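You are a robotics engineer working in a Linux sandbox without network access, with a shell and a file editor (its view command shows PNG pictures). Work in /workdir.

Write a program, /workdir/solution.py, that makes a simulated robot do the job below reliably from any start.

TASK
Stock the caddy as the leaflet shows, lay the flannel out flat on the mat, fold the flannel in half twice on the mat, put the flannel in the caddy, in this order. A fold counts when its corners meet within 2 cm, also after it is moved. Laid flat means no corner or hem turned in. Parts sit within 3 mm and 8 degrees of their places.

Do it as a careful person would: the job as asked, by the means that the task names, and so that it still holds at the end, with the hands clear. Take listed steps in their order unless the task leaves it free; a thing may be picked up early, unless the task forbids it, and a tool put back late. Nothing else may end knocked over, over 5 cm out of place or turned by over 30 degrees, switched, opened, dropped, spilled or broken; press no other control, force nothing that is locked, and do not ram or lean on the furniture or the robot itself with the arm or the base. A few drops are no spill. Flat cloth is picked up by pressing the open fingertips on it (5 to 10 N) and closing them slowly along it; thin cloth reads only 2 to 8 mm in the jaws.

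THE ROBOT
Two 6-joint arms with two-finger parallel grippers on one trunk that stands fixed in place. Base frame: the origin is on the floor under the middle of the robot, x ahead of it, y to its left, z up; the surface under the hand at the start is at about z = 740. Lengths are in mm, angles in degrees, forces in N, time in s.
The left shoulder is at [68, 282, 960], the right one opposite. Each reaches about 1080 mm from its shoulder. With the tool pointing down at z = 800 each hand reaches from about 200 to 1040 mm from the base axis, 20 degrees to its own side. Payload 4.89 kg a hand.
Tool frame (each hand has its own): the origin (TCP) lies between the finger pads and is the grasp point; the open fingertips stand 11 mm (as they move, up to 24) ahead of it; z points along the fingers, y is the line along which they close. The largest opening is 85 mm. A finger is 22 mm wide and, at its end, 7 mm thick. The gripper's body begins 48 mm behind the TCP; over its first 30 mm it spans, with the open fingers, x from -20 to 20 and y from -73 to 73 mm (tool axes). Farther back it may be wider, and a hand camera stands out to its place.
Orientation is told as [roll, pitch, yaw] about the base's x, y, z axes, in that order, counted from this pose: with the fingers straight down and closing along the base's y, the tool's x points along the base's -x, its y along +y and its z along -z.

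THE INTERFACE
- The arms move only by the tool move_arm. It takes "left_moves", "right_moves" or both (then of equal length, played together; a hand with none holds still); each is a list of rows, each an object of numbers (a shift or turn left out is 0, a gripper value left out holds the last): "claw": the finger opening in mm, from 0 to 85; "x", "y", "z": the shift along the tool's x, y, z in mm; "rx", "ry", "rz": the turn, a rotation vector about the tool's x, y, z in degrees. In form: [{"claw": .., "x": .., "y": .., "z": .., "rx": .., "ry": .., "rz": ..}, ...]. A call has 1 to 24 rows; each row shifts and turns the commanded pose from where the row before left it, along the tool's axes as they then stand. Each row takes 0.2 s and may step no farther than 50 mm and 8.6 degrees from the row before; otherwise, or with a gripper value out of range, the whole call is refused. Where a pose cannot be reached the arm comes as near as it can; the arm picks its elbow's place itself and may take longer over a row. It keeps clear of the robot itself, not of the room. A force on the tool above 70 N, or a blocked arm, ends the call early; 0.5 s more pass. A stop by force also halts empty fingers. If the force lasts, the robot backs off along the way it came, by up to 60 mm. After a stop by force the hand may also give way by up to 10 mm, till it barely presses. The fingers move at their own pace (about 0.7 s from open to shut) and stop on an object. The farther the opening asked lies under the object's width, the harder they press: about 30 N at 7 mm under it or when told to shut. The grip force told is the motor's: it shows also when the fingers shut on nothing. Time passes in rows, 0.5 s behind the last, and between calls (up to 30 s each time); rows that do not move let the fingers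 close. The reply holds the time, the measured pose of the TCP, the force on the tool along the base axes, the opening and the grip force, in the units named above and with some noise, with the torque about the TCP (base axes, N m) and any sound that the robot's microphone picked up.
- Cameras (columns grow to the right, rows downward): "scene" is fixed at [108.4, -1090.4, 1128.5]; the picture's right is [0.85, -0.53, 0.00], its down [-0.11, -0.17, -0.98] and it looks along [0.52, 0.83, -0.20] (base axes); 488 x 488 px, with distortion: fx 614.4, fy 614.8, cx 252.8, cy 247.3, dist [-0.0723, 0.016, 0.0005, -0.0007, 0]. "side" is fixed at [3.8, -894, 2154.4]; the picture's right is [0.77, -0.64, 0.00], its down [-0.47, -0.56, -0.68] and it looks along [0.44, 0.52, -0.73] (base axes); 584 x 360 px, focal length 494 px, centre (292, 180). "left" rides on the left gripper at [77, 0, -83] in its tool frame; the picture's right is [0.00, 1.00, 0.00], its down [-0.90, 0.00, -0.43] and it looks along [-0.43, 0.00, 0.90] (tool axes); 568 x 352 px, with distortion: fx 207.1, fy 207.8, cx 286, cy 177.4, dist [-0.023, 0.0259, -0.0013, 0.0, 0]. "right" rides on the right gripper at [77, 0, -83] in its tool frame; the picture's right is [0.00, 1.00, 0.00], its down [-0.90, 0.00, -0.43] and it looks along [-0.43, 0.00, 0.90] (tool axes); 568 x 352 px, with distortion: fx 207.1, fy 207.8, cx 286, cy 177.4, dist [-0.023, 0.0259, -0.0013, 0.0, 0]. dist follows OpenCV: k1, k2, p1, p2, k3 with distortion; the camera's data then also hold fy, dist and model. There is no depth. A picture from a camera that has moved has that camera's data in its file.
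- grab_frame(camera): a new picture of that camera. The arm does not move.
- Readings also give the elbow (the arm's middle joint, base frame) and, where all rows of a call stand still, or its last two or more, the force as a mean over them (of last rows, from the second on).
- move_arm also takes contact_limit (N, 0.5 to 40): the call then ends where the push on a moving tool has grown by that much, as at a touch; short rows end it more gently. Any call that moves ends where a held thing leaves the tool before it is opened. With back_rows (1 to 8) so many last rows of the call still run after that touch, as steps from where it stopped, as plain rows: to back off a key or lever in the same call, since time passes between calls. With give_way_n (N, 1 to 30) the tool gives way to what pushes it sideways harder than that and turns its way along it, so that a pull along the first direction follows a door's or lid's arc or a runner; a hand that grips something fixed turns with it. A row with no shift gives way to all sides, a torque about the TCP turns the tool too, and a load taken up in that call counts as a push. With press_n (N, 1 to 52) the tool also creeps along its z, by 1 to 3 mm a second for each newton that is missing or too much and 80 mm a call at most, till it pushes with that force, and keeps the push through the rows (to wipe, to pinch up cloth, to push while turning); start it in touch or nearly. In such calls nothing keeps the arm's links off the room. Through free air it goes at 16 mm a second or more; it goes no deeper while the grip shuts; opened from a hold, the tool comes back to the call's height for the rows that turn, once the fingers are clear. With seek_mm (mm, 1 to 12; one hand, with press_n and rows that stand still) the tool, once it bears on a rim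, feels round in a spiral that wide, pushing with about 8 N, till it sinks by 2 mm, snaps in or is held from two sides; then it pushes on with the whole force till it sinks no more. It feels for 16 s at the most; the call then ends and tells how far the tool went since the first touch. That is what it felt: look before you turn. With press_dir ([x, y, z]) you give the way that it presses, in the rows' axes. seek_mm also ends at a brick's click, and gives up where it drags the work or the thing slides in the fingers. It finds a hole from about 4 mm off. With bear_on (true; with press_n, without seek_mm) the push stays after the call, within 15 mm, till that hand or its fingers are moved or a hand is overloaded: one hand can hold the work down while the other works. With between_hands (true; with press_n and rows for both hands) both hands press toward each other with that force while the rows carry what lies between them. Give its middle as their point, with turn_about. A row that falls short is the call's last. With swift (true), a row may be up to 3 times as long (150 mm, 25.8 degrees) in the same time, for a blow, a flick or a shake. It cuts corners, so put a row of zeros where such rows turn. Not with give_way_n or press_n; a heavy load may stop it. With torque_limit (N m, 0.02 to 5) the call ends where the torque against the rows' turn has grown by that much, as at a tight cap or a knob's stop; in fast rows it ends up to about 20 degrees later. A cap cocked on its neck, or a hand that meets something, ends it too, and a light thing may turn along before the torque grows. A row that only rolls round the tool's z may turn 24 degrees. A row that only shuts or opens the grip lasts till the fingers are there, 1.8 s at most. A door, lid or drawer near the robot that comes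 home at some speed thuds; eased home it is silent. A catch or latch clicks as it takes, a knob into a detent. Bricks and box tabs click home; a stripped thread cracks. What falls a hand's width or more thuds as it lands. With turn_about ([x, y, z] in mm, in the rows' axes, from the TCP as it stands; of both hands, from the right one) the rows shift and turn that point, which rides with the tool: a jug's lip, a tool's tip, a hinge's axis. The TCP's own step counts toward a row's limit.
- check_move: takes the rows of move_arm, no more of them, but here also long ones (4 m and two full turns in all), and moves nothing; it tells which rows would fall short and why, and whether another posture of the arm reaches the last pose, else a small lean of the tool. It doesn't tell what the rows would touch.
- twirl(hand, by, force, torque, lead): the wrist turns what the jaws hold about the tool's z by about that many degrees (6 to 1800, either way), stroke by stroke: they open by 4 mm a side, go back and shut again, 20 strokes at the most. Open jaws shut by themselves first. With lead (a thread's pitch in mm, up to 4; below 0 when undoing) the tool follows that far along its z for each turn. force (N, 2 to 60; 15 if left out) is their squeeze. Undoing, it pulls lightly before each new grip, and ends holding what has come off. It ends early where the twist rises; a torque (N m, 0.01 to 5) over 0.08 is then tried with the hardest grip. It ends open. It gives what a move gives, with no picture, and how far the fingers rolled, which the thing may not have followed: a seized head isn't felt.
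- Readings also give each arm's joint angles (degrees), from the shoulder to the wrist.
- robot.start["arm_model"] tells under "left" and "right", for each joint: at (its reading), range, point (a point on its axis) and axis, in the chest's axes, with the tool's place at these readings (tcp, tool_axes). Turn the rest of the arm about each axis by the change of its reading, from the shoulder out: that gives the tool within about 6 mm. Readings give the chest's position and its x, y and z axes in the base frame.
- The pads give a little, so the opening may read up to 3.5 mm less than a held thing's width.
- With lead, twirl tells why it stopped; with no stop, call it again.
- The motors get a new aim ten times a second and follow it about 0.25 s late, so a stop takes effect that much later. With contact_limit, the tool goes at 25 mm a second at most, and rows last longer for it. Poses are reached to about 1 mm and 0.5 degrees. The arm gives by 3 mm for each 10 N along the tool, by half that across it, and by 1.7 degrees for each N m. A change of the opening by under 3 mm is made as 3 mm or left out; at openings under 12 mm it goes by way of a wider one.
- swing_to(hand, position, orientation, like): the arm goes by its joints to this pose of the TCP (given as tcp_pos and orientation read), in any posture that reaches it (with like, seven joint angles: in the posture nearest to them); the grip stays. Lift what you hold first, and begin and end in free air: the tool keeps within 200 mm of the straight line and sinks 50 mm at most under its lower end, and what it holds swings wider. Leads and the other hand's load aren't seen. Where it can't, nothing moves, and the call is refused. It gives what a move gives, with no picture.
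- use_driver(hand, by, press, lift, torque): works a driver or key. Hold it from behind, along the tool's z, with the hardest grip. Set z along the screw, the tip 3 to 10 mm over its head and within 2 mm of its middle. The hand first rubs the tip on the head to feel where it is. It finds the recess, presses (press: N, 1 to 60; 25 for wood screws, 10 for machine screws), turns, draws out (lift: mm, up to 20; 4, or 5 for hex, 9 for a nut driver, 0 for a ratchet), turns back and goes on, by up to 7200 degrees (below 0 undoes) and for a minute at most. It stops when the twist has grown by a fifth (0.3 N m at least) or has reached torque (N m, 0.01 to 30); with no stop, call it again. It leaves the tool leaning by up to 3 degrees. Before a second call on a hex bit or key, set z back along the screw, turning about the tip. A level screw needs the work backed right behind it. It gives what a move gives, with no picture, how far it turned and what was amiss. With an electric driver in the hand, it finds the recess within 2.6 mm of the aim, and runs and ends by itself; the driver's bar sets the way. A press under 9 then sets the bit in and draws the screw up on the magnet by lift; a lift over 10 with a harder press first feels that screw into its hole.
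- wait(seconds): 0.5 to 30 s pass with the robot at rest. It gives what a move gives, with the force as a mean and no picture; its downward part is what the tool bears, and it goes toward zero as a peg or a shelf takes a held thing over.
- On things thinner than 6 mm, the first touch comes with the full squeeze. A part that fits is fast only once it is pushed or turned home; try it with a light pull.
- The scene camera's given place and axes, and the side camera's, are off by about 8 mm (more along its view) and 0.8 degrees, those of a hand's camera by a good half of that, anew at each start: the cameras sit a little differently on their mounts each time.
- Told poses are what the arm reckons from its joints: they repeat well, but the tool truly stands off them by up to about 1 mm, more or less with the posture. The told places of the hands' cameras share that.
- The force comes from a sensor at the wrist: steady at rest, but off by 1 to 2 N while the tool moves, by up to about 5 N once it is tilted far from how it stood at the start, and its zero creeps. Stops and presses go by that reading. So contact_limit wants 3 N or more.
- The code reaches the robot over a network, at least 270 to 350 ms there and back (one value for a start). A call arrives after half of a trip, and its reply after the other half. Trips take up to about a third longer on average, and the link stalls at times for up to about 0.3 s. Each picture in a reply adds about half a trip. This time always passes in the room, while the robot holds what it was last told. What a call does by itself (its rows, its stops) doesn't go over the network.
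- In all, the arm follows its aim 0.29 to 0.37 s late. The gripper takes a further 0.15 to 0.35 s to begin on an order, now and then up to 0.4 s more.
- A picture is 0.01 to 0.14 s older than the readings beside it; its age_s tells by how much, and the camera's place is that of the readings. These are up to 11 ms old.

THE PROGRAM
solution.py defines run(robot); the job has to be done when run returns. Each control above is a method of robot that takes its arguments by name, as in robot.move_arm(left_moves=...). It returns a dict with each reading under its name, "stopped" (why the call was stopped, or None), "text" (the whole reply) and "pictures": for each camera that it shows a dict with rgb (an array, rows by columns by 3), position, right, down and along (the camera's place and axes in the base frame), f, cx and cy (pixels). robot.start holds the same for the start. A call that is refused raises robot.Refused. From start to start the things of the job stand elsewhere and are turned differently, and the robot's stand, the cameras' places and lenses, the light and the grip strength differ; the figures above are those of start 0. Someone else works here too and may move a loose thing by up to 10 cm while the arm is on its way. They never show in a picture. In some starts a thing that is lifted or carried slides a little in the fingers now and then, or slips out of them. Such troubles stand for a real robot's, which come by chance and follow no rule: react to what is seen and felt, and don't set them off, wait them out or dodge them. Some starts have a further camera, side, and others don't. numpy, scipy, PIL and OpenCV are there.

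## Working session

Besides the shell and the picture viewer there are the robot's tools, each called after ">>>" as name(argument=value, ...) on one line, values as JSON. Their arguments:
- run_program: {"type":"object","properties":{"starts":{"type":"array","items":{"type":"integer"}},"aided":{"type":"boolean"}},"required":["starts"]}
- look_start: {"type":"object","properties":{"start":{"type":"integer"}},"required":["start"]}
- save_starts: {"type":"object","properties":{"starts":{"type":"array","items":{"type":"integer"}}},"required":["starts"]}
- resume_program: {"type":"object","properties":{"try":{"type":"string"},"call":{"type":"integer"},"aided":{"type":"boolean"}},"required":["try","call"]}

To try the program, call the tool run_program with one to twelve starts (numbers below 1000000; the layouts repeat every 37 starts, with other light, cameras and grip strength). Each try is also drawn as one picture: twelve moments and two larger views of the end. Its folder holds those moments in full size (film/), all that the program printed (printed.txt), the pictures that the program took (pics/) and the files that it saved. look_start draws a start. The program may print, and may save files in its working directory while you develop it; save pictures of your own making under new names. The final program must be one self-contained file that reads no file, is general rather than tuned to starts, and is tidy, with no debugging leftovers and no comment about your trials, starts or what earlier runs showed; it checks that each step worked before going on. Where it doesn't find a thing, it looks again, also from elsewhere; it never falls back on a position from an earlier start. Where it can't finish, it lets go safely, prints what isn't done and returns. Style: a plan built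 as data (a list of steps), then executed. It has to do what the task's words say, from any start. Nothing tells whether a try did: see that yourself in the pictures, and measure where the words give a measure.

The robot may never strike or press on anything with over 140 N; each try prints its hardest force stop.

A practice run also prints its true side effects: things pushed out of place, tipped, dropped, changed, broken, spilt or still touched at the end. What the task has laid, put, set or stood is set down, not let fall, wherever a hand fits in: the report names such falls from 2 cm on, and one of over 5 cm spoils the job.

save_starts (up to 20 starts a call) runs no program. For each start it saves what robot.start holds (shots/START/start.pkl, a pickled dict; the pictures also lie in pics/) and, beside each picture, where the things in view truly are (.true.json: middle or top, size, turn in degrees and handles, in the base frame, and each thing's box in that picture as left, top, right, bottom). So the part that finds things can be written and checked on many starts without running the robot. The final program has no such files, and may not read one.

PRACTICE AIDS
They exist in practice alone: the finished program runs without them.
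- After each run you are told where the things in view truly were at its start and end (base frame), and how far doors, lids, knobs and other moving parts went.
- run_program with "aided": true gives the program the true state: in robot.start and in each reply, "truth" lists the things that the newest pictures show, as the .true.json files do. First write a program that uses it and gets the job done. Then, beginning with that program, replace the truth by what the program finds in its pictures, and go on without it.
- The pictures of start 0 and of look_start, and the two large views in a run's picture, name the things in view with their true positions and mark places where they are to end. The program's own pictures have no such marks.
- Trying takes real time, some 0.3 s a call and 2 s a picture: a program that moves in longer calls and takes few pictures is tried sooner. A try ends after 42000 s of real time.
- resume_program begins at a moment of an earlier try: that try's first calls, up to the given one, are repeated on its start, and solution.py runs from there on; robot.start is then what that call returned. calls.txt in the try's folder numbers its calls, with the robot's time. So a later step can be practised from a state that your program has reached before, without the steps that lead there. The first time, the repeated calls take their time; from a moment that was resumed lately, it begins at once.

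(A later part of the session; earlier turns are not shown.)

```bash
cd /workdir && ls && ls src dev | head -150 && wc -l src/*.py && cat dev/full.sh dev/xb.sh
```

```text
__pycache__
dev
pics
runs
shots
solution.py
src
start0
v
dev:
a_core_old.txt
base0.py
build.sh
c_see_old.py
c_see_v1.txt
c_see_v2.txt
c_see_v3.txt
c_see_v4.txt
cam.py
chain.py
chain2.py
e1.py
e2.py
e3.py
e4.py
e5.py
e53.py
e53b.py
e55.py
e56.py
e57.py
e6.py
ed.py
exp1.py
exp10.py
exp11.py
exp12.py
exp13.py
exp14.py
exp15.py
exp16.py
exp17.py
exp18.py
exp19.py
exp2.py
exp20.py
exp21.py
exp3.py
exp4.py
exp5.py
exp6.py
exp7.py
exp8.py
exp9.py
f_fold_saddle.py
f_fold_v1.txt
f_fold_v10.txt
f_fold_v11.txt
f_fold_v12.txt
f_fold_v13.txt
f_fold_v14.txt
f_fold_v15.txt
f_fold_v16.txt
f_fold_v17.txt
f_fold_v2.txt
f_fold_v3.txt
f_fold_v4.txt
f_fold_v5.txt
f_fold_v6old.txt
f_fold_v7.txt
f_fold_v8.txt
f_fold_v9.txt
full.sh
hp.py
lc.sh
lf2.py
lg.sh
lib.py
lo.py
log.txt
lp.py
ls.py
lw.py
lw2.py
mock.py
mont.py
mounts.pkl
ov.py
ovs.py
pk.py
pm.py
pq.py
pz.py
sh.py
sol_050.txt
sol_052.txt
sol_053.txt
sol_055.txt
sol_056.txt
states.py
t1.py
t10.py
t11.py
t12.py
t13.py
t14.py
t15.py
t16.py
t17.py
t18.py
t2.py
t20.py
t21.py
t22.py
t23.py
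t24.py
t25.py
t26.py
t27.py
t28.py
t29.py
t3.py
t30.py
t31.py
t32.py
t33.py
t34.py
t35.py
t36.py
t37.py
t38.py
t39.py
t4.py
t40.py
t41.py
t42.py
t43.py
t44.py
t45.py
t46.py
t47.py
t48.py
t49.py
t5.py
t50.py
t51.py
t52.py
t53.py
t54.py
t55.py
t56.py
t57.py
t58.py
t59.py
t6.py
t60.py
t61.py
t62.py
t63.py
   351 src/a_core.py
   151 src/b_fit.py
   120 src/c_see.py
   304 src/d_bench.py
   368 src/e_stock.py
   617 src/f_fold.py
    61 src/g_plan.py
  1972 total
#!/bin/bash
/workdir/dev/build.sh src/a_core.py src/b_fit.py src/d_bench.py src/c_see.py src/e_stock.py src/f_fold.py src/g_plan.py
#!/bin/bash
cd /workdir; dev/build.sh src/a_core.py src/b_fit.py src/d_bench.py src/c_see.py src/e_stock.py src/f_fold.py dev/states.py "$@"
```

```bash
cd /workdir && cat src/a_core.py
```

```text
"""Stock the polishing caddy, then spread the flannel, fold it twice and put it in the caddy.

Lengths are in mm, angles in degrees, places in the base frame. A hand's pose is the vector
[x, y, z, lean_x, lean_y, yaw]: the tool is turned by yaw about the vertical and then leant, so
that the fingers point toward (lean_x, lean_y) by as many degrees as that vector is long.
"""
import itertools
from contextlib import suppress
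from functools import cached_property, lru_cache, partial
from typing import Callable, NamedTuple
import pickle, time  #D

import cv2
import numpy as np
from scipy import ndimage, optimize, spatial
from scipy.spatial.transform import Rotation

HANDS = ("left", "right")
UP = np.array([0.0, 0.0, 1.0])
TOOL_DOWN = np.diag([-1.0, 1.0, -1.0])
PAD_WIDTH = 22.0
_LOG = open("log.txt", "w")  #D
_PICS = []  #D
np.set_printoptions(precision=1, suppress=True, linewidth=200)  #D
def log(*a):  #D
    print(*[round(float(x), 2) if isinstance(x, (float, np.floating)) else x for x in a], file=_LOG); _LOG.flush()  #D


def where():  #D
    import traceback, sys  #D
    log("MISHAP", " < ".join(f"{f.name}:{f.lineno}" for f in traceback.extract_tb(sys.exc_info()[2])))  #D
LIMIT = 1100  #D


class Mishap(Exception):
    """A thing is not where it was thought to be; a new look and a new try may help."""


class Failed(Exception):
    """A step could not be done."""


# ---------------------------------------------------------------- geometry

def heading(angle):
    return np.array([np.cos(np.radians(angle)), np.sin(np.radians(angle))])


def bearing(vector):
    return float(np.degrees(np.arctan2(vector[1], vector[0])))


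def wrap(angle, period=360.0):
    return (angle + period / 2) % period - period / 2


def norm(vector):
    return np.linalg.norm(vector, axis=-1)


def unit(vector):
    return np.asarray(vector, float) / max(norm(vector), 1e-9)


def across(vector):
    """The plane vector turned a quarter turn to the left."""
    return np.array([-vector[1], vector[0]])


def at_height(point, z):
    return np.array([point[0], point[1], z], float)


def pose(point, yaw=0.0, lean=(0.0, 0.0)):
    return np.array([*point[:3], *lean, yaw], float)


def shifted(q, offset):
    return q + np.array([*offset, 0.0, 0.0, 0.0])


def at_least(q, z):
    return shifted(q, max(0.0, z - q[2]) * UP)


def lean_matrix(lean):
    return Rotation.from_rotvec([lean[1], -lean[0], 0.0], degrees=True).as_matrix()


def tool_axes(q):
    return lean_matrix(q[3:5]) @ turn_matrix("z", q[5]) @ TOOL_DOWN


def downward(q):
    """The downward direction in the tool's axes."""
    return (-tool_axes(q)[2]).tolist()


def turn_matrix(axis, angle):
    return Rotation.from_euler(axis, angle, degrees=True).as_matrix()


def frame(point, axes=np.eye(3)):
    return np.block([[axes, np.array(point, float)[:, None]], [np.zeros((1, 3)), np.ones((1, 1))]])


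def level_frame(place, z=0.0):
    """The frame at a place [x, y, yaw] of the table."""
    return frame(at_height(place, z), turn_matrix("z", place[2]))


def carried(matrix, points):
    return np.asarray(points, float) @ matrix[:3, :3].T + matrix[:3, 3]


def pose_of(tool):
    """The pose of a hand whose tool has this frame."""
    lean = unit(tool[:2, 2]) * np.degrees(np.arccos(np.clip(-tool[2, 2], -1, 1)))
    return pose(tool[:3, 3], bearing((lean_matrix(lean).T @ tool[:3, :3] @ TOOL_DOWN)[:, 0]), lean)


def tip_ahead(opening):
    """How far the fingertips stand ahead of the TCP; the linkage swings them forward as they shut."""
    return np.sqrt(57.15 ** 2 - (opening / 2 - 5.1) ** 2) - 32.8


# ---------------------------------------------------------------- the arms

SIDE = {"left": 1.0, "right": -1.0}
UPPER_ARM, FOREARM, WRIST_SIDE, WRIST_AHEAD, WRIST_TO_TCP = 425.0, 392.0, 134.0, 100.0, 242.0


def shoulder(hand):
    return np.array([60.0, 420.0 * SIDE[hand], 960.0])


class Posture:
    """Where the joints of an arm lie for a pose of its hand."""

    def __init__(self, hand, q):
        axes, base, side = tool_axes(q), shoulder(hand), SIDE[hand]
        self.wrist = q[:3] - WRIST_TO_TCP * axes[:, 2]
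        flat = (self.wrist - base)[:2]
        self.azimuth = bearing(flat) + side * np.degrees(np.arcsin(min(1.0, WRIST_SIDE / norm(flat))))
        ahead, normal = at_height(heading(self.azimuth), 0), at_height(heading(self.azimuth + 90), 0)
        link = np.cross(axes[:, 2], normal)
        self.regular = norm(link)
        link = unit(link)
        self.inner_wrist = self.wrist - WRIST_AHEAD * link
        self.forearm_end = self.inner_wrist + side * WRIST_SIDE * normal
        out, rise = (self.forearm_end - base) @ ahead, self.forearm_end[2] - base[2]
        span = np.hypot(out, rise)
        self.spare = min(UPPER_ARM + FOREARM - span, span - 200.0)
        cosine = (UPPER_ARM ** 2 + span ** 2 - FOREARM ** 2) / (2 * UPPER_ARM * span)
        lift = np.arctan2(rise, out) + np.arccos(np.clip(cosine, -1, 1))
        self.elbow = base + UPPER_ARM * (np.cos(lift) * ahead + np.sin(lift) * UP)
        self.roll = np.degrees(np.arctan2(np.cross(-link, axes[:, 0]) @ axes[:, 2], -link @ axes[:, 0]))
        self.roll += 360 * np.round((self.azimuth - q[5] - self.roll) / 360)

    def underside(self):
        """Points under the wrist's joints."""
        disc = np.insert(45 * heading(np.arange(0, 360, 45)).T, 2, -62, axis=1)
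        return np.vstack([joint + disc for joint in (self.wrist, self.inner_wrist, self.forearm_end)])

    def fine(self, spare=10.0):
        return self.spare >= spare and abs(self.roll) <= 170 and self.regular > 0.3


def leant_to_reach(hand, point, yaw, ahead=0.0, lean=(0.0, 0.0), toward=None):
    """The pose with this point so far ahead of the TCP, and with this lean.

    Where the arm needs that, it leans farther: away from the shoulder, or else along the bearing toward."""
    way = heading(bearing(point - shoulder(hand)) if toward is None else toward)
    for extra in np.arange(0.0, 70.0 - norm(lean), 2.0):
        q = pose(point, yaw, lean + extra * way)
        q = shifted(q, -ahead * tool_axes(q)[:, 2])
        if Posture(hand, q).spare >= 10:
            break
    return q


# ---------------------------------------------------------------- pictures

class View:
    """A picture of a hand's camera, with the camera's frame and lens and with the frame and opening of the hand."""

    def __init__(self, data, hand, tool, opening):
        self.rgb, self.hand, self.tool, self.opening = data["rgb"].astype(np.float32), hand, tool, opening
        self.told = frame(data["position"], Rotation.from_matrix(np.column_stack([data["right"], data["down"], data["along"]])).as_matrix())
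        self.lens = np.array([[data["f"], 0, data["cx"]], [0, data.get("fy", data["f"]), data["cy"]], [0, 0, 1]], float)
        self.dist = np.array(data.get("dist", np.zeros(5)), float)
        self.mount(np.zeros(6))

    @cached_property
    def tones(self):
        """For each pixel: log red over green, log blue over green, and log green."""
        red, green, blue = np.moveaxis(np.log(cv2.GaussianBlur(self.rgb, (0, 0), 0.6) + 2), -1, 0)
        return np.stack([red - green, blue - green, green], -1)

    def mount(self, error):
        """Correct the told place by the shift and the turn with which the camera sits on its mount."""
        self.position = carried(self.told, error[:3])
        self.axes = self.told[:3, :3] @ Rotation.from_rotvec(error[3:], degrees=True).as_matrix()

    def shows(self, points):
        """Which of the points lie within the picture and not behind the fingers."""
        pixels = self.project(points)
        inside = (pixels > 4).all(-1) & (pixels < np.array(self.rgb.shape[1::-1]) - 5).all(-1)
        eye, ray = (self.position - self.tool[:3, 3]) @ self.tool[:3, :3], (np.asarray(points, float) - self.position) @ self.tool[:3, :3]
        _, y, z = np.moveaxis(eye + ray * (eye[0] - PAD_WIDTH / 2) / np.maximum(-ray[..., :1], 1e-6), -1, 0)
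        behind = tip_ahead(self.opening) + 4 - z
        between = (np.abs(y) < 0.85 * self.opening / 2 - 3) & (z > -35)
        return inside & ((behind < 0) | between | (np.abs(y) > self.opening / 2 + 14 + behind))

    def project(self, points):
        """Pixels of the points; far outside the picture for those that the camera cannot see."""
        local = (np.asarray(points, float) - self.position) @ self.axes
        depth = np.maximum(local[..., 2], 1e-3)
        x, y = local[..., 0] / depth, local[..., 1] / depth
        r2 = np.minimum(x * x + y * y, 4.0)
        k1, k2, p1, p2, k3 = self.dist
        gain = 1 + r2 * (k1 + r2 * (k2 + r2 * k3))
        u = x * gain + 2 * p1 * x * y + p2 * (r2 + 2 * x * x)
        v = y * gain + p1 * (r2 + 2 * y * y) + 2 * p2 * x * y
        pixels = np.stack([u, v], -1) * self.lens.diagonal()[:2] + self.lens[:2, 2]
        return np.where(r2[..., None] < 4.0, pixels, -1000.0)

    def rays(self, pixels):
        pixels = np.asarray(pixels, float)
        ideal = cv2.undistortPoints(pixels.reshape(-1, 1, 2), self.lens, self.dist).reshape(-1, 2)
        rays = np.column_stack([ideal, np.ones(len(ideal))]) @ self.axes.T
        return (rays / norm(rays)[:, None]).reshape(*pixels.shape[:-1], 3)

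    def on_plane(self, pixels, point, normal=UP):
        rays = self.rays(pixels)
        return self.position + rays * (((point - self.position) @ normal) / (rays @ normal))[..., None]

    def sample(self, image, points, outside=0.0):
        """The image's values at the pixels where a two-dimensional array of points appears."""
        pixels = self.project(points).astype(np.float32)
        return cv2.remap(image.astype(np.float32), pixels[..., 0], pixels[..., 1], cv2.INTER_LINEAR,
                         borderMode=cv2.BORDER_CONSTANT, borderValue=(outside,) * 3)

    def edge_strength(self, lines):
        """How fast the colour changes along these lines of pixels; changes of shade count less."""
        slope = slopes(self.rgb, lines)
        return norm(slope - 0.6 * slope.mean(axis=-1, keepdims=True))


def slopes(image, lines):
    return ndimage.gaussian_filter1d(cv2.remap(image, lines[..., 0], lines[..., 1], cv2.INTER_CUBIC), 1.5, axis=1, order=1, mode="nearest")


def triangulate(eyes, points):
    """The place where the lines from the eyes through the points meet, and the widest miss."""
    rejections = [np.eye(3) - np.outer(d, d) for d in (unit(point - eye) for eye, point in zip(eyes, points))]
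    place = np.linalg.solve(sum(rejections), sum(r @ eye for r, eye in zip(rejections, eyes)))
    return place, max(norm(r @ (place - eye)) for r, eye in zip(rejections, eyes))


# ---------------------------------------------------------------- the robot

class Rig:
    """The robot, driven by poses in the base frame."""

    def __init__(self, robot):
        self.robot = robot
        self.reading = robot.start
        self.aim = {hand: self.pose(hand) for hand in HANDS}
        self.mounts = {hand: np.zeros(6) for hand in HANDS}
        self.eyes = {}

    def tool(self, hand):
        axes = Rotation.from_euler("xyz", self.reading[hand + "_orientation"], degrees=True).as_matrix() @ TOOL_DOWN
        return frame(self.reading[hand + "_tcp_pos"], axes)

    def pose(self, hand, tool=None):
        q = pose_of(self.tool(hand) if tool is None else tool)
        roll = -SIDE[hand] * self.reading[hand + "_joint angles"][6]
        q[5] += 360 * np.round((Posture(hand, q).roll - roll) / 360)
        return q

    def opening(self, hand):
        return self.reading[hand + "_opening"]

    def force(self, hand):
        return np.array(self.reading[hand + "_ft_force"], float)

    def send(self, rows, **options):
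        """One call of move_arm; returns why it was stopped, or None."""
        t0 = time.time()  #D
        self.reading = self.robot.move_arm(**{hand + "_moves": moves for hand, moves in rows.items()}, **options)
        log("   t", self.reading["t"], "w", round(time.time() - t0), "n", len(list(rows.values())[0]), options or "", (self.reading["stopped"] or "")[:150], *[f"{h[0].upper()} {self.pose(h)} F{self.force(h)} o{self.opening(h)} g{self.reading[h + '_grasp_force']}" for h in rows])  #D
        return self.reading["stopped"]

    def move(self, paths, step=45.0, turn=8.4, claw=None, **options):
        """Lead the hands together through their lists of poses; returns why they were stopped, or None."""
        paths = {hand: np.vstack([self.aim[hand], path]) for hand, path in paths.items()}
        legs = np.array([np.diff(path, axis=0) for path in paths.values()])
        turn /= 1 + max(norm(path[:, 3:5]).max() for path in paths.values()) / 200
        counts = np.maximum(norm(legs[..., :3]) / step, norm(legs[..., 3:]) / turn).max(axis=0)
        counts = np.maximum(np.ceil(counts - 1e-6), 1).astype(int)
        marks = np.concatenate([[0]] + [leg + np.arange(1, n + 1) / n for leg, n in enumerate(counts)])
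        poses = {hand: np.column_stack([np.interp(marks, np.arange(len(path)), column) for column in path.T]) for hand, path in paths.items()}
        for batch in np.array_split(np.arange(1, len(marks)), np.ceil((len(marks) - 1) / 24)):
            rows = {hand: [row_between(way[k - 1], way[k]) for k in batch] for hand, way in poses.items()}
            for hand in set(rows) & set(claw or ()):
                rows[hand][0]["claw"] = float(claw[hand])
            stopped = self.send(rows, **options)
            misses = {hand: self.pose(hand) - way[batch[-1]] for hand, way in poses.items()}
            for hand, miss in misses.items():
                astray = stopped or norm(miss[:3]) > 5 or norm(miss[3:]) > 2
                if astray and not stopped: log("   ASTRAY", hand, miss, [l[:200] for l in self.reading["text"].split("\n") if ":" not in l[:25]][:1])  #D
                self.aim[hand] = poses[hand][batch[-1]] + (miss if astray or "press_n" in options else 0)
            if stopped or max(norm(miss[:3]) for miss in misses.values()) > 15:
                return stopped or "fell short"
        return None

    def grip(self, openings, **options):
        """Take the jaws through their lists of openings while the arms stand still."""
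        stopped = self.send({hand: [{"claw": float(w)} for w in widths] for hand, widths in openings.items()}, **options)
        if stopped or options:
            self.aim.update({hand: self.pose(hand) for hand in openings})
        return stopped

    def shut_in_place(self, hand):
        """Shut the jaws bit by bit, and after each bit draw the hand back by as much as the fingertips have swung forward."""
        openings = np.append(np.arange(self.opening(hand), 13, -8.0), 0.0)
        swings = np.diff(tip_ahead(openings))
        stopped = self.send({hand: [row for w, swing in zip(openings[1:], swings) for row in ({"claw": float(w)}, {"z": -float(swing)})]})
        self.aim[hand] = self.pose(hand) if stopped else shifted(self.aim[hand], -swings.sum() * tool_axes(self.aim[hand])[:, 2])
        return stopped

    def look(self, camera):
        reply = self.robot.grab_frame(camera=camera)
        hand = camera if camera in HANDS else "left"
        view = View(reply["pictures"][camera], hand, self.tool(hand), self.opening(hand))
        view.mount(self.mounts.get(camera, np.zeros(6)))
        if camera in self.eyes:
            view.tool = view.told @ np.linalg.inv(self.eyes[hand])
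            self.aim[hand] = self.pose(hand, view.tool)
        view.index = len(_PICS); _PICS.append(dict(reply["pictures"][camera], rgb=cv2.imencode(".jpg", np.ascontiguousarray(reply["pictures"][camera]["rgb"][..., ::-1]), [cv2.IMWRITE_JPEG_QUALITY, 97, cv2.IMWRITE_JPEG_SAMPLING_FACTOR, cv2.IMWRITE_JPEG_SAMPLING_FACTOR_444])[1].tobytes(), cam=camera, mount=self.mounts.get(camera), tool=view.tool, truth=reply.get("truth"), reading={k: v for k, v in self.reading.items() if k.startswith(HANDS) or k == "t"}))  #D
        fl = [t for t in reply.get("truth") or [] if t["name"] == "flannel"]  #D
        log("   pic", view.index, camera, *([np.array(fl[0]["own_corners"]).astype(int).tolist(), fl[0]["top_z"], fl[0]["lies_open"]] if fl else []))  #D
        return view


def row_between(a, b):
    axes = tool_axes(a)
    turn = Rotation.from_matrix(axes.T @ tool_axes(b)).as_rotvec(degrees=True)
    return dict(zip(("x", "y", "z", "rx", "ry", "rz"), map(float, [*axes.T @ (b - a)[:3], *turn])))
```

```bash
cd /workdir && sed -n 1,330p src/f_fold.py
```

```text
# ---------------------------------------------------------------- handling the flannel

FINGERTIPS = tip_ahead(0.0)
PINCH_FORCE, WIPE_FORCE, IRON_FORCE, WIPE_OPENING, STIFFNESS = 5.0, 5.5, 8.0, 14.0, 0.75
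SHUTTING = np.array([1, 1, 1, 0.6, 0.3, 0, 0])
UPRIGHT = np.zeros((2, 2))
CLEAR = pose((600, -120, 950), 20)
MIDDLE = np.array(MAT_SIZE) / 2
BRINK, OVERHANG, MARGIN = -25.5, 22.0, 36.0
APPROACH = ((50, 130, 25), (12, 75, 44), (0, 45, 50), (0, 0, 50))
SCOOP = ((15, -13, 85), (15, -13, 52), (11.5, -9.5, 40), (7.5, -6.5, 28), (4, -3, 16), (0, 0, 0))


class Pinch(NamedTuple):
    """A way to take the flannel: how far from its edge, with which opening, and how far the fingers lean toward the cloth."""
    bite: float
    opening: float
    lean: float = 0.0

    def deeper(self, by):
        return Pinch(self.bite + by, self.opening + by, self.lean)


CORNER_PINCH = Pinch(14.0, 40.0)


class Hands:
    """What the hands do with cloth. Points are given in the mat's frame, which lies at its near right corner."""

    def __init__(self, rig, bench):
        self.rig, self.bench = rig, bench
        self.reversed = dict.fromkeys(HANDS, 0.0)
        self.grips = {}
        self.corners = None

    @property
    def mat(self):
        return level_frame(self.bench.mat, MAT_TOP) @ frame(at_height(-MIDDLE, 0))

    def reaching(self, hand, point, yaw, ahead=0.0, lean=(0.0, 0.0), toward=None):
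        return leant_to_reach(hand, carried(self.mat, point), yaw + self.bench.mat[2], ahead, lean, toward)

    def fingertips(self, hand):
        q = self.rig.aim[hand]
        return carried(np.linalg.inv(self.mat), q[:3] + FINGERTIPS * tool_axes(q)[:, 2])

    def span(self):
        return norm(self.fingertips("left") - self.fingertips("right"))

    def along(self):
        return bearing(self.fingertips("left") - self.fingertips("right"))

    def holds(self, hand):
        return 0.45 < self.rig.opening(hand) < 20

    def go(self, paths, **options):
        """Move the hands, and make sure that they get there."""
        stopped = self.rig.move(paths, **options)
        if stopped:
            log("SHORT", stopped)  #D
            raise Mishap

    def carry(self, paths, **options):
        """Move the hands, and make sure that they still hold the flannel."""
        self.go(paths, **options)
        if not all(map(self.holds, paths)):
            log("LOST")  #D
            raise Mishap

    def outline(self, hand, spot, half):
        return outline_in(self.rig.look(hand), self.mat, spot, half)

    def overview(self, hands=HANDS):
        """The flannel's outline, seen from high above the mat; of the hands only these move."""
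        goals = {"left": self.reaching("left", (140, 180, 360), 0.0), "right": CLEAR}
        self.go({hand: [at_least(self.rig.aim[hand], 880), goals[hand]] for hand in hands}, claw={"left": 85})
        log("OVERVIEW")  #D
        return self.outline("left", MIDDLE, 460)

    def over(self, hand, tip, pinch, yaw, rise):
        """The pose in which the open fingertips stand so far above the cloth, in front of the tip."""
        point = at_height(tip.inside(pinch.bite), 4 + rise)
        toward = tip.inward + 180 * (heading(tip.inward) @ (carried(self.mat, point) - shoulder(hand))[:2] < 0)
        return on_edge(self.reaching(hand, point, yaw + wrap(tip.inward - yaw, 180), tip_ahead(pinch.opening), pinch.lean * heading(tip.inward), toward))

    def has_room(self, hand, tip, yaw):
        """Whether the hand can pinch this tip without touching the caddy or what stands in it."""
        q = self.over(hand, tip, CORNER_PINCH, yaw, 0)
        points = carried(frame(q[:3], tool_axes(q)), hand_points(CORNER_PINCH.opening, 10))
        return all(np.maximum(block.gap(points), points[:, 2] - block.top).min() > 5 for block in self.bench.caddy_blocks() + self.bench.part_blocks(None))

    def take(self, holds):
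        """Look closely at each hand's tip and pinch it up; a hold is a tip, a pinch and about the hand's yaw."""
        rig = self.rig

        def lookout(hand, tip, pinch, yaw, rise=75.0):
            return self.over(hand, tip, pinch._replace(lean=pinch.lean * (hand == "right")), yaw, rise)

        self.go({hand: [at_least(rig.aim[hand], 880), lookout(hand, *hold, 130), lookout(hand, *hold)] for hand, hold in holds.items()},
                claw={hand: pinch.opening for hand, (_, pinch, _) in holds.items()})
        tips = {hand: tip.refound(self.outline(hand, tip.point, 90)) for hand, (tip, _, _) in holds.items()}
        for hand, (_, pinch, yaw) in holds.items():
            tip = tips[hand]
            while not self.pinch_up(hand, tip, pinch, yaw):
                pinch = pinch.deeper(4.0)
                if pinch.bite > CORNER_PINCH.bite + 8:
                    raise Mishap
                self.go({hand: [lookout(hand, tip, pinch, yaw)]}, claw={hand: pinch.opening})
                tip = tip.refound(self.outline(hand, tip.point, 90))

    def pinch_up(self, hand, tip, pinch, yaw):
        """Press the open fingertips on the cloth at this tip and close them slowly; tells whether they hold it."""
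        rig = self.rig
        if not self.has_room(hand, tip, yaw):
            raise Mishap
        log("PINCH", hand, tip.point, tip.inward, norm(self.over(hand, tip, pinch, yaw, 0)[3:5]))  #D
        self.go({hand: [self.over(hand, tip, pinch, yaw, rise) for rise in (45, 15, 0)]})
        stopped = rig.grip({hand: pinch.opening * SHUTTING}, press_n=PINCH_FORCE, press_dir=downward(rig.aim[hand]))
        rig.move({hand: [shifted(rig.aim[hand], 4 * UP)]})
        log("HOLDS", hand, rig.opening(hand))  #D
        self.reversed[hand] = 180.0 * (abs(wrap(tip.inward - rig.aim[hand][5])) > 90)
        return not stopped and self.holds(hand) and rig.opening(hand) > 1.35

    def press_on(self, spots):
        """Press each hand's fingertips on the cloth at its spot [x, y, yaw]; they come in at a slant, which lays a raised corner down."""
        self.go({hand: [self.reaching(hand, at_height(spot[:2] + ahead * heading(spot[2]), rise), spot[2], FINGERTIPS)
                        for ahead, rise in ((16, 107), (16, 27), (5, 12), (0, 6))] for hand, spot in spots.items()}, claw=dict.fromkeys(spots, WIPE_OPENING))
        self.rig.grip(dict.fromkeys(spots, [WIPE_OPENING] * 4), press_n=WIPE_FORCE)

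    def slide(self, ways):
        """Drag the cloth along under the pressing fingertips, and lift them off it."""
        self.go({hand: [shifted(self.rig.aim[hand], self.mat[:3, :2] @ way)] * 2 for hand, way in ways.items()}, step=8, press_n=WIPE_FORCE)
        self.go({hand: [shifted(self.rig.aim[hand], 18 * UP)] * 3 for hand in ways}, claw=dict.fromkeys(ways, 32))

    def stroke(self, hand, corners, k, stations, level=0.0):
        """Lead the shut fingertips outward over one of these corners; a station is a depth from the corner and a rise."""
        tip = inward_from(corners, k)
        path = [on_edge(self.reaching(hand, at_height(tip.inside(depth), level + rise), wrap(tip.inward, 180), FINGERTIPS))
                for depth, rise in ((stations[0][0], 80), *stations)]
        self.go({hand: [at_least(self.rig.aim[hand], 850), *path[:2]]}, claw={hand: 0})
        self.go({hand: path[2:]}, step=10)

    def iron(self, hand, corners, k, level=0.0):
        """Press one of these corners down, which takes the curl out of it."""
        self.stroke(hand, corners, k, ((34, 24), (12, 6)), level)
        self.rig.grip({hand: [0] * 4}, press_n=IRON_FORCE, press_dir=downward(self.rig.aim[hand]))
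        self.go({hand: [shifted(self.rig.aim[hand], 50 * UP)]}, step=25)

    def let_go(self, hands):
        """Press the pinched corners on the ground and open the fingers on them, which draws the pinch out again."""
        rig = self.rig
        rig.grip({hand: [0, 0, 0, 0, 18, 18, 32, 32, 42, 42, 50] for hand in hands}, press_n=4.0, press_dir=downward(rig.aim[hands[0]]))
        rig.move({hand: [shifted(rig.aim[hand], 70 * UP)] for hand in hands}, step=35)

    def park(self, hand):
        """Open the hand and take it aside; the left arm gives way where the arms would meet."""
        rig = self.rig
        rig.grip({hand: [50]})
        for _ in range(3):
            if not rig.move({hand: [at_least(rig.aim[hand], 900), PARKED[hand]]}):
                return
            rig.move({"left": [shifted(rig.aim["left"], (0, 60, 30))]})

    def put_down(self):
        """Bring the flannel down on the mat, if a hand still holds it, and open the hands."""
        rig = self.rig
        hand = next(filter(self.holds, HANDS), None)
        for other in HANDS[::-1]:
            if other != hand:
                self.park(other)
        if hand:
            rig.move({hand: [at_least(rig.aim[hand], 950)] + [self.held(hand, station, 45) for station in ((190, 190, 420), (90, 90, 25))]})
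            rig.grip({hand: [50]})

    def fetch(self, outline):
        """Bring the flannel back to the middle of the mat, from the caddy or from the table's edge."""
        tips = [Tip(point, 90.0) for point in (outline[::15] + outline.mean(axis=0)) / 2 if point[0] > 10]
        tip = next((tip for tip in sorted(tips, key=lambda tip: norm(tip.point - MIDDLE)) if self.has_room("left", tip, 0.0)), None)
        if tip is None:
            raise Failed("the flannel lies where no hand can pinch it")
        log("FETCH", tip)  #D
        self.park("right")
        self.go({"left": [self.over("left", tip, CORNER_PINCH, 0.0, 150)]}, claw={"left": CORNER_PINCH.opening})
        self.pinch_up("left", tip, CORNER_PINCH, 0.0)
        self.put_down()

    def held(self, hand, point, inward, lean=(0.0, 0.0)):
        """The pose in which the hand holds its tip at this point, with the cloth toward inward."""
        return self.reaching(hand, point, wrap(inward - self.reversed[hand]), FINGERTIPS, lean)

    def holding(self, point, along, span, leans=UPRIGHT):
        """The poses in which the hands hold a line that runs from this point."""
        end = point + at_height(span * heading(along), 0)
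        return {"left": self.held("left", end, along + 180, leans[0]), "right": self.held("right", point, along, leans[1])}

    def follow(self, stations, **options):
        self.carry(paths_of(stations), **options)

    def stretch(self, poses, span, most, pull=3.0):
        """Widen the span until the cloth between the hands is taut; poses(span) tells where the hands are."""
        rig, pulls = self.rig, []
        for span in np.arange(span, max(span + 1, most), 7.0):
            self.follow([poses(span)] * 3)
            pulls.append((rig.force("right") - rig.force("left"))[:2] @ heading(self.along()) / 2)
            if pulls[-1] - min(pulls) > 0.7 * pull:
                break
        log("STRETCH", span, np.round(np.array(pulls) - min(pulls), 1).tolist())  #D
        return span - max(pulls[-1] - min(pulls) - pull, 0) / STIFFNESS

    def hem_at(self, place, ahead, rise, pitch, wider=0.0):
        """The poses in which the fingertips hold a hem, with its middle so far ahead of this place [x, y, yaw].

        At a pitch of 0 the fingers point down, at 90 ahead; they are pitched otherwise where an arm needs that to reach."""
        for extra in sorted(range(-36, 37, 2), key=abs) + [0]:
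            hem = self.mat @ level_frame(place) @ frame((ahead, 0, rise), turn_matrix("y", -pitch - extra))
            poses = {hand: pose_of(hem @ frame((0, SIDE[hand] * wider / 2, 0)) @ grip) for hand, grip in self.grips.items()}
            if all(Posture(hand, q).spare > 4 for hand, q in poses.items()):
                break
        return poses

    def hem_path(self, place, stations):
        return paths_of([self.hem_at(place, *station) for station in stations])

    def near_ends(self, ends):
        """Where the near hem, which lies about between this right and left end, truly has its ends.

        It is seen at a slant, so that what droops over the table's edge counts with its length."""
        x, y = ends.mean(axis=0)
        goals = {"left": self.reaching("left", (max(x, BRINK - OVERHANG) - 57, y, 127), 0.0, lean=(12.0, 0.0)), "right": CLEAR}
        self.go({hand: [at_least(self.rig.aim[hand], 850), goals[hand]] for hand in HANDS}, claw={"left": 85})
        ends = ends_of(self.outline("left", (x, y), 230)) + (2, 0)
        log("ENDS", *ends)  #D
        return ends

    def draw_near(self, ends):
        """Drag the near hem by its ends to the table's edge, so that they do not turn under; returns where they are."""
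        hands, slack = HANDS[::-1], np.clip(CLOTH - (ends[1, 1] - ends[0, 1]), 0, 16)
        if ends[:, 0].max() < BRINK + 12:
            return ends
        self.press_on({hand: (max(x + 16, 4), y - SIDE[hand] * 16, -45 * SIDE[hand]) for hand, (x, y) in zip(hands, ends)})
        self.slide({hand: (min(BRINK - x, 0), SIDE[hand] * (1 + slack / 2)) for hand, x in zip(hands, ends[:, 0])})
        return np.minimum(ends, (BRINK, np.inf))

    def overhang(self, ends):
        """Push the near hem on until it stands out over the table's edge; returns its right and left end."""
        hands = HANDS[::-1]
        for behind, inset, share in ((52, 32, 1.0), (56, 32, 0.7), (64, 45, 0.7)):
            misses, slack = BRINK - OVERHANG - ends[:, 0], np.clip(CLOTH - norm(ends[1] - ends[0]), 0, 16)
            if misses.min() > -7.5 and misses.max() < 7:
                break
            ways = np.where(misses > 4, misses + 4, share * misses)
            spots = {hand: (max(x + behind, 40 if way > 0 else 12), y - SIDE[hand] * inset, -45 * SIDE[hand]) for hand, (x, y), way in zip(hands, ends, ways)}
            self.press_on(spots)
            self.slide({hand: (max(way, -8 - spots[hand][0]), SIDE[hand] * slack / 2) for hand, way in zip(hands, ways)})
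            ends = self.near_ends(ends + np.outer(misses, (1, 0)))
        return ends

    def choose_grips(self, span, ways):
        """Settle how the hands are to hold a hem, so far apart: how far each one's fingers point to the left, and its yaw."""
        self.grips = {}
        for hand, (toe, yaw) in zip(HANDS, ways):
            slant = PAD_WIDTH / 2 * np.sin(np.radians(toe))
            tips = (0, SIDE[hand] * span / 2 + slant, abs(slant))
            self.grips[hand] = frame(tips, turn_matrix("x", toe) @ turn_matrix("z", yaw) @ TOOL_DOWN) @ frame(-FINGERTIPS * UP)
            self.reversed[hand] = -yaw

    def take_by_faces(self, ends, ways, layers=1):
        """Take the near hem by its faces, close to its right and left end, where it stands out over the table's edge.

        Returns the place of the grip, the hem's length, and how far the right and the left hand bite."""
        for inset in (20, 32, 24):
            ends = self.near_ends(ends)
            if layers == 1:
                ends = self.overhang(ends)
            place, width = np.array([BRINK - 1.5, ends[:, 1].mean(), 0.0]), norm(ends[1] - ends[0])
            self.choose_grips(width - 2 * inset, ways)
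            self.go(self.hem_path(place, APPROACH), claw=dict.fromkeys(HANDS, 85))
            for ahead, rise, opening in SCOOP:
                self.go(self.hem_path(place, [(ahead, rise + 2 * (layers - 1), 50)]), claw=dict.fromkeys(HANDS, opening))
            self.rig.grip(dict.fromkeys(HANDS, [0, 0]))
            log("HOLDS faces", self.rig.opening("left"), self.rig.opening("right"), place[0] - ends[::-1, 0])  #D
            for hand in HANDS: self.rig.look(hand)  #D
            if all(1.0 < self.rig.opening(hand) < 8 + 4 * layers for hand in HANDS):
                self.carry(self.hem_path(place, [(10, 40, 50)]))
                return place, width, place[0] - ends[:, 0]
            self.rig.grip(dict.fromkeys(HANDS, [85]))
            self.go(self.hem_path(place, APPROACH[-2::-1]))
        raise Mishap

    def release_hem(self, place, station, way, layers=1):
        """Open the fingers at this station and take them that way off the hem."""
        ahead, rise, pitch = station
        for hand in self.grips: self.rig.look(hand)  #D
        self.rig.grip(dict.fromkeys(HANDS, [12 + 3 * layers]))
        self.go(self.hem_path(place, [(ahead + way, rise, pitch), (ahead + way, rise + 40, pitch), (ahead, 125, np.clip(pitch, -15, 25))]), step=20)


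def on_edge(q):
    """The pose raised so that the lowest edge of the leaning fingertips stands where their middle stood."""
    return shifted(q, PAD_WIDTH / 2 * np.sin(np.radians(norm(q[3:5]))) * UP)


def paths_of(stations):
    return {hand: [poses[hand] for poses in stations] for hand in stations[0]}


def leans_of(poses):
    return np.array([poses[hand][3:5] for hand in HANDS])


def line_between(right, left):
    """The place [x, y, yaw] midway between these points, facing so that they lie on its right and left."""
    return at_height((right + left) / 2, bearing(left - right) - 90)


# ---------------------------------------------------------------- spreading the flannel

WHOLE = 6.0
FLING = ((106, 317), (-19, 307), (86, 307), (206, 287), (236, 307), (216, 267), (216, 137), (161, 47), (76, 28), (34, 16))


class Spreader(Hands):
    """Lays the flannel out flat; it keeps count of its flings, and of what it has tried since it last smoothed the flannel."""

    def __init__(self, rig, bench):
        super().__init__(rig, bench)
        self.tried, self.flings = [], 0
```

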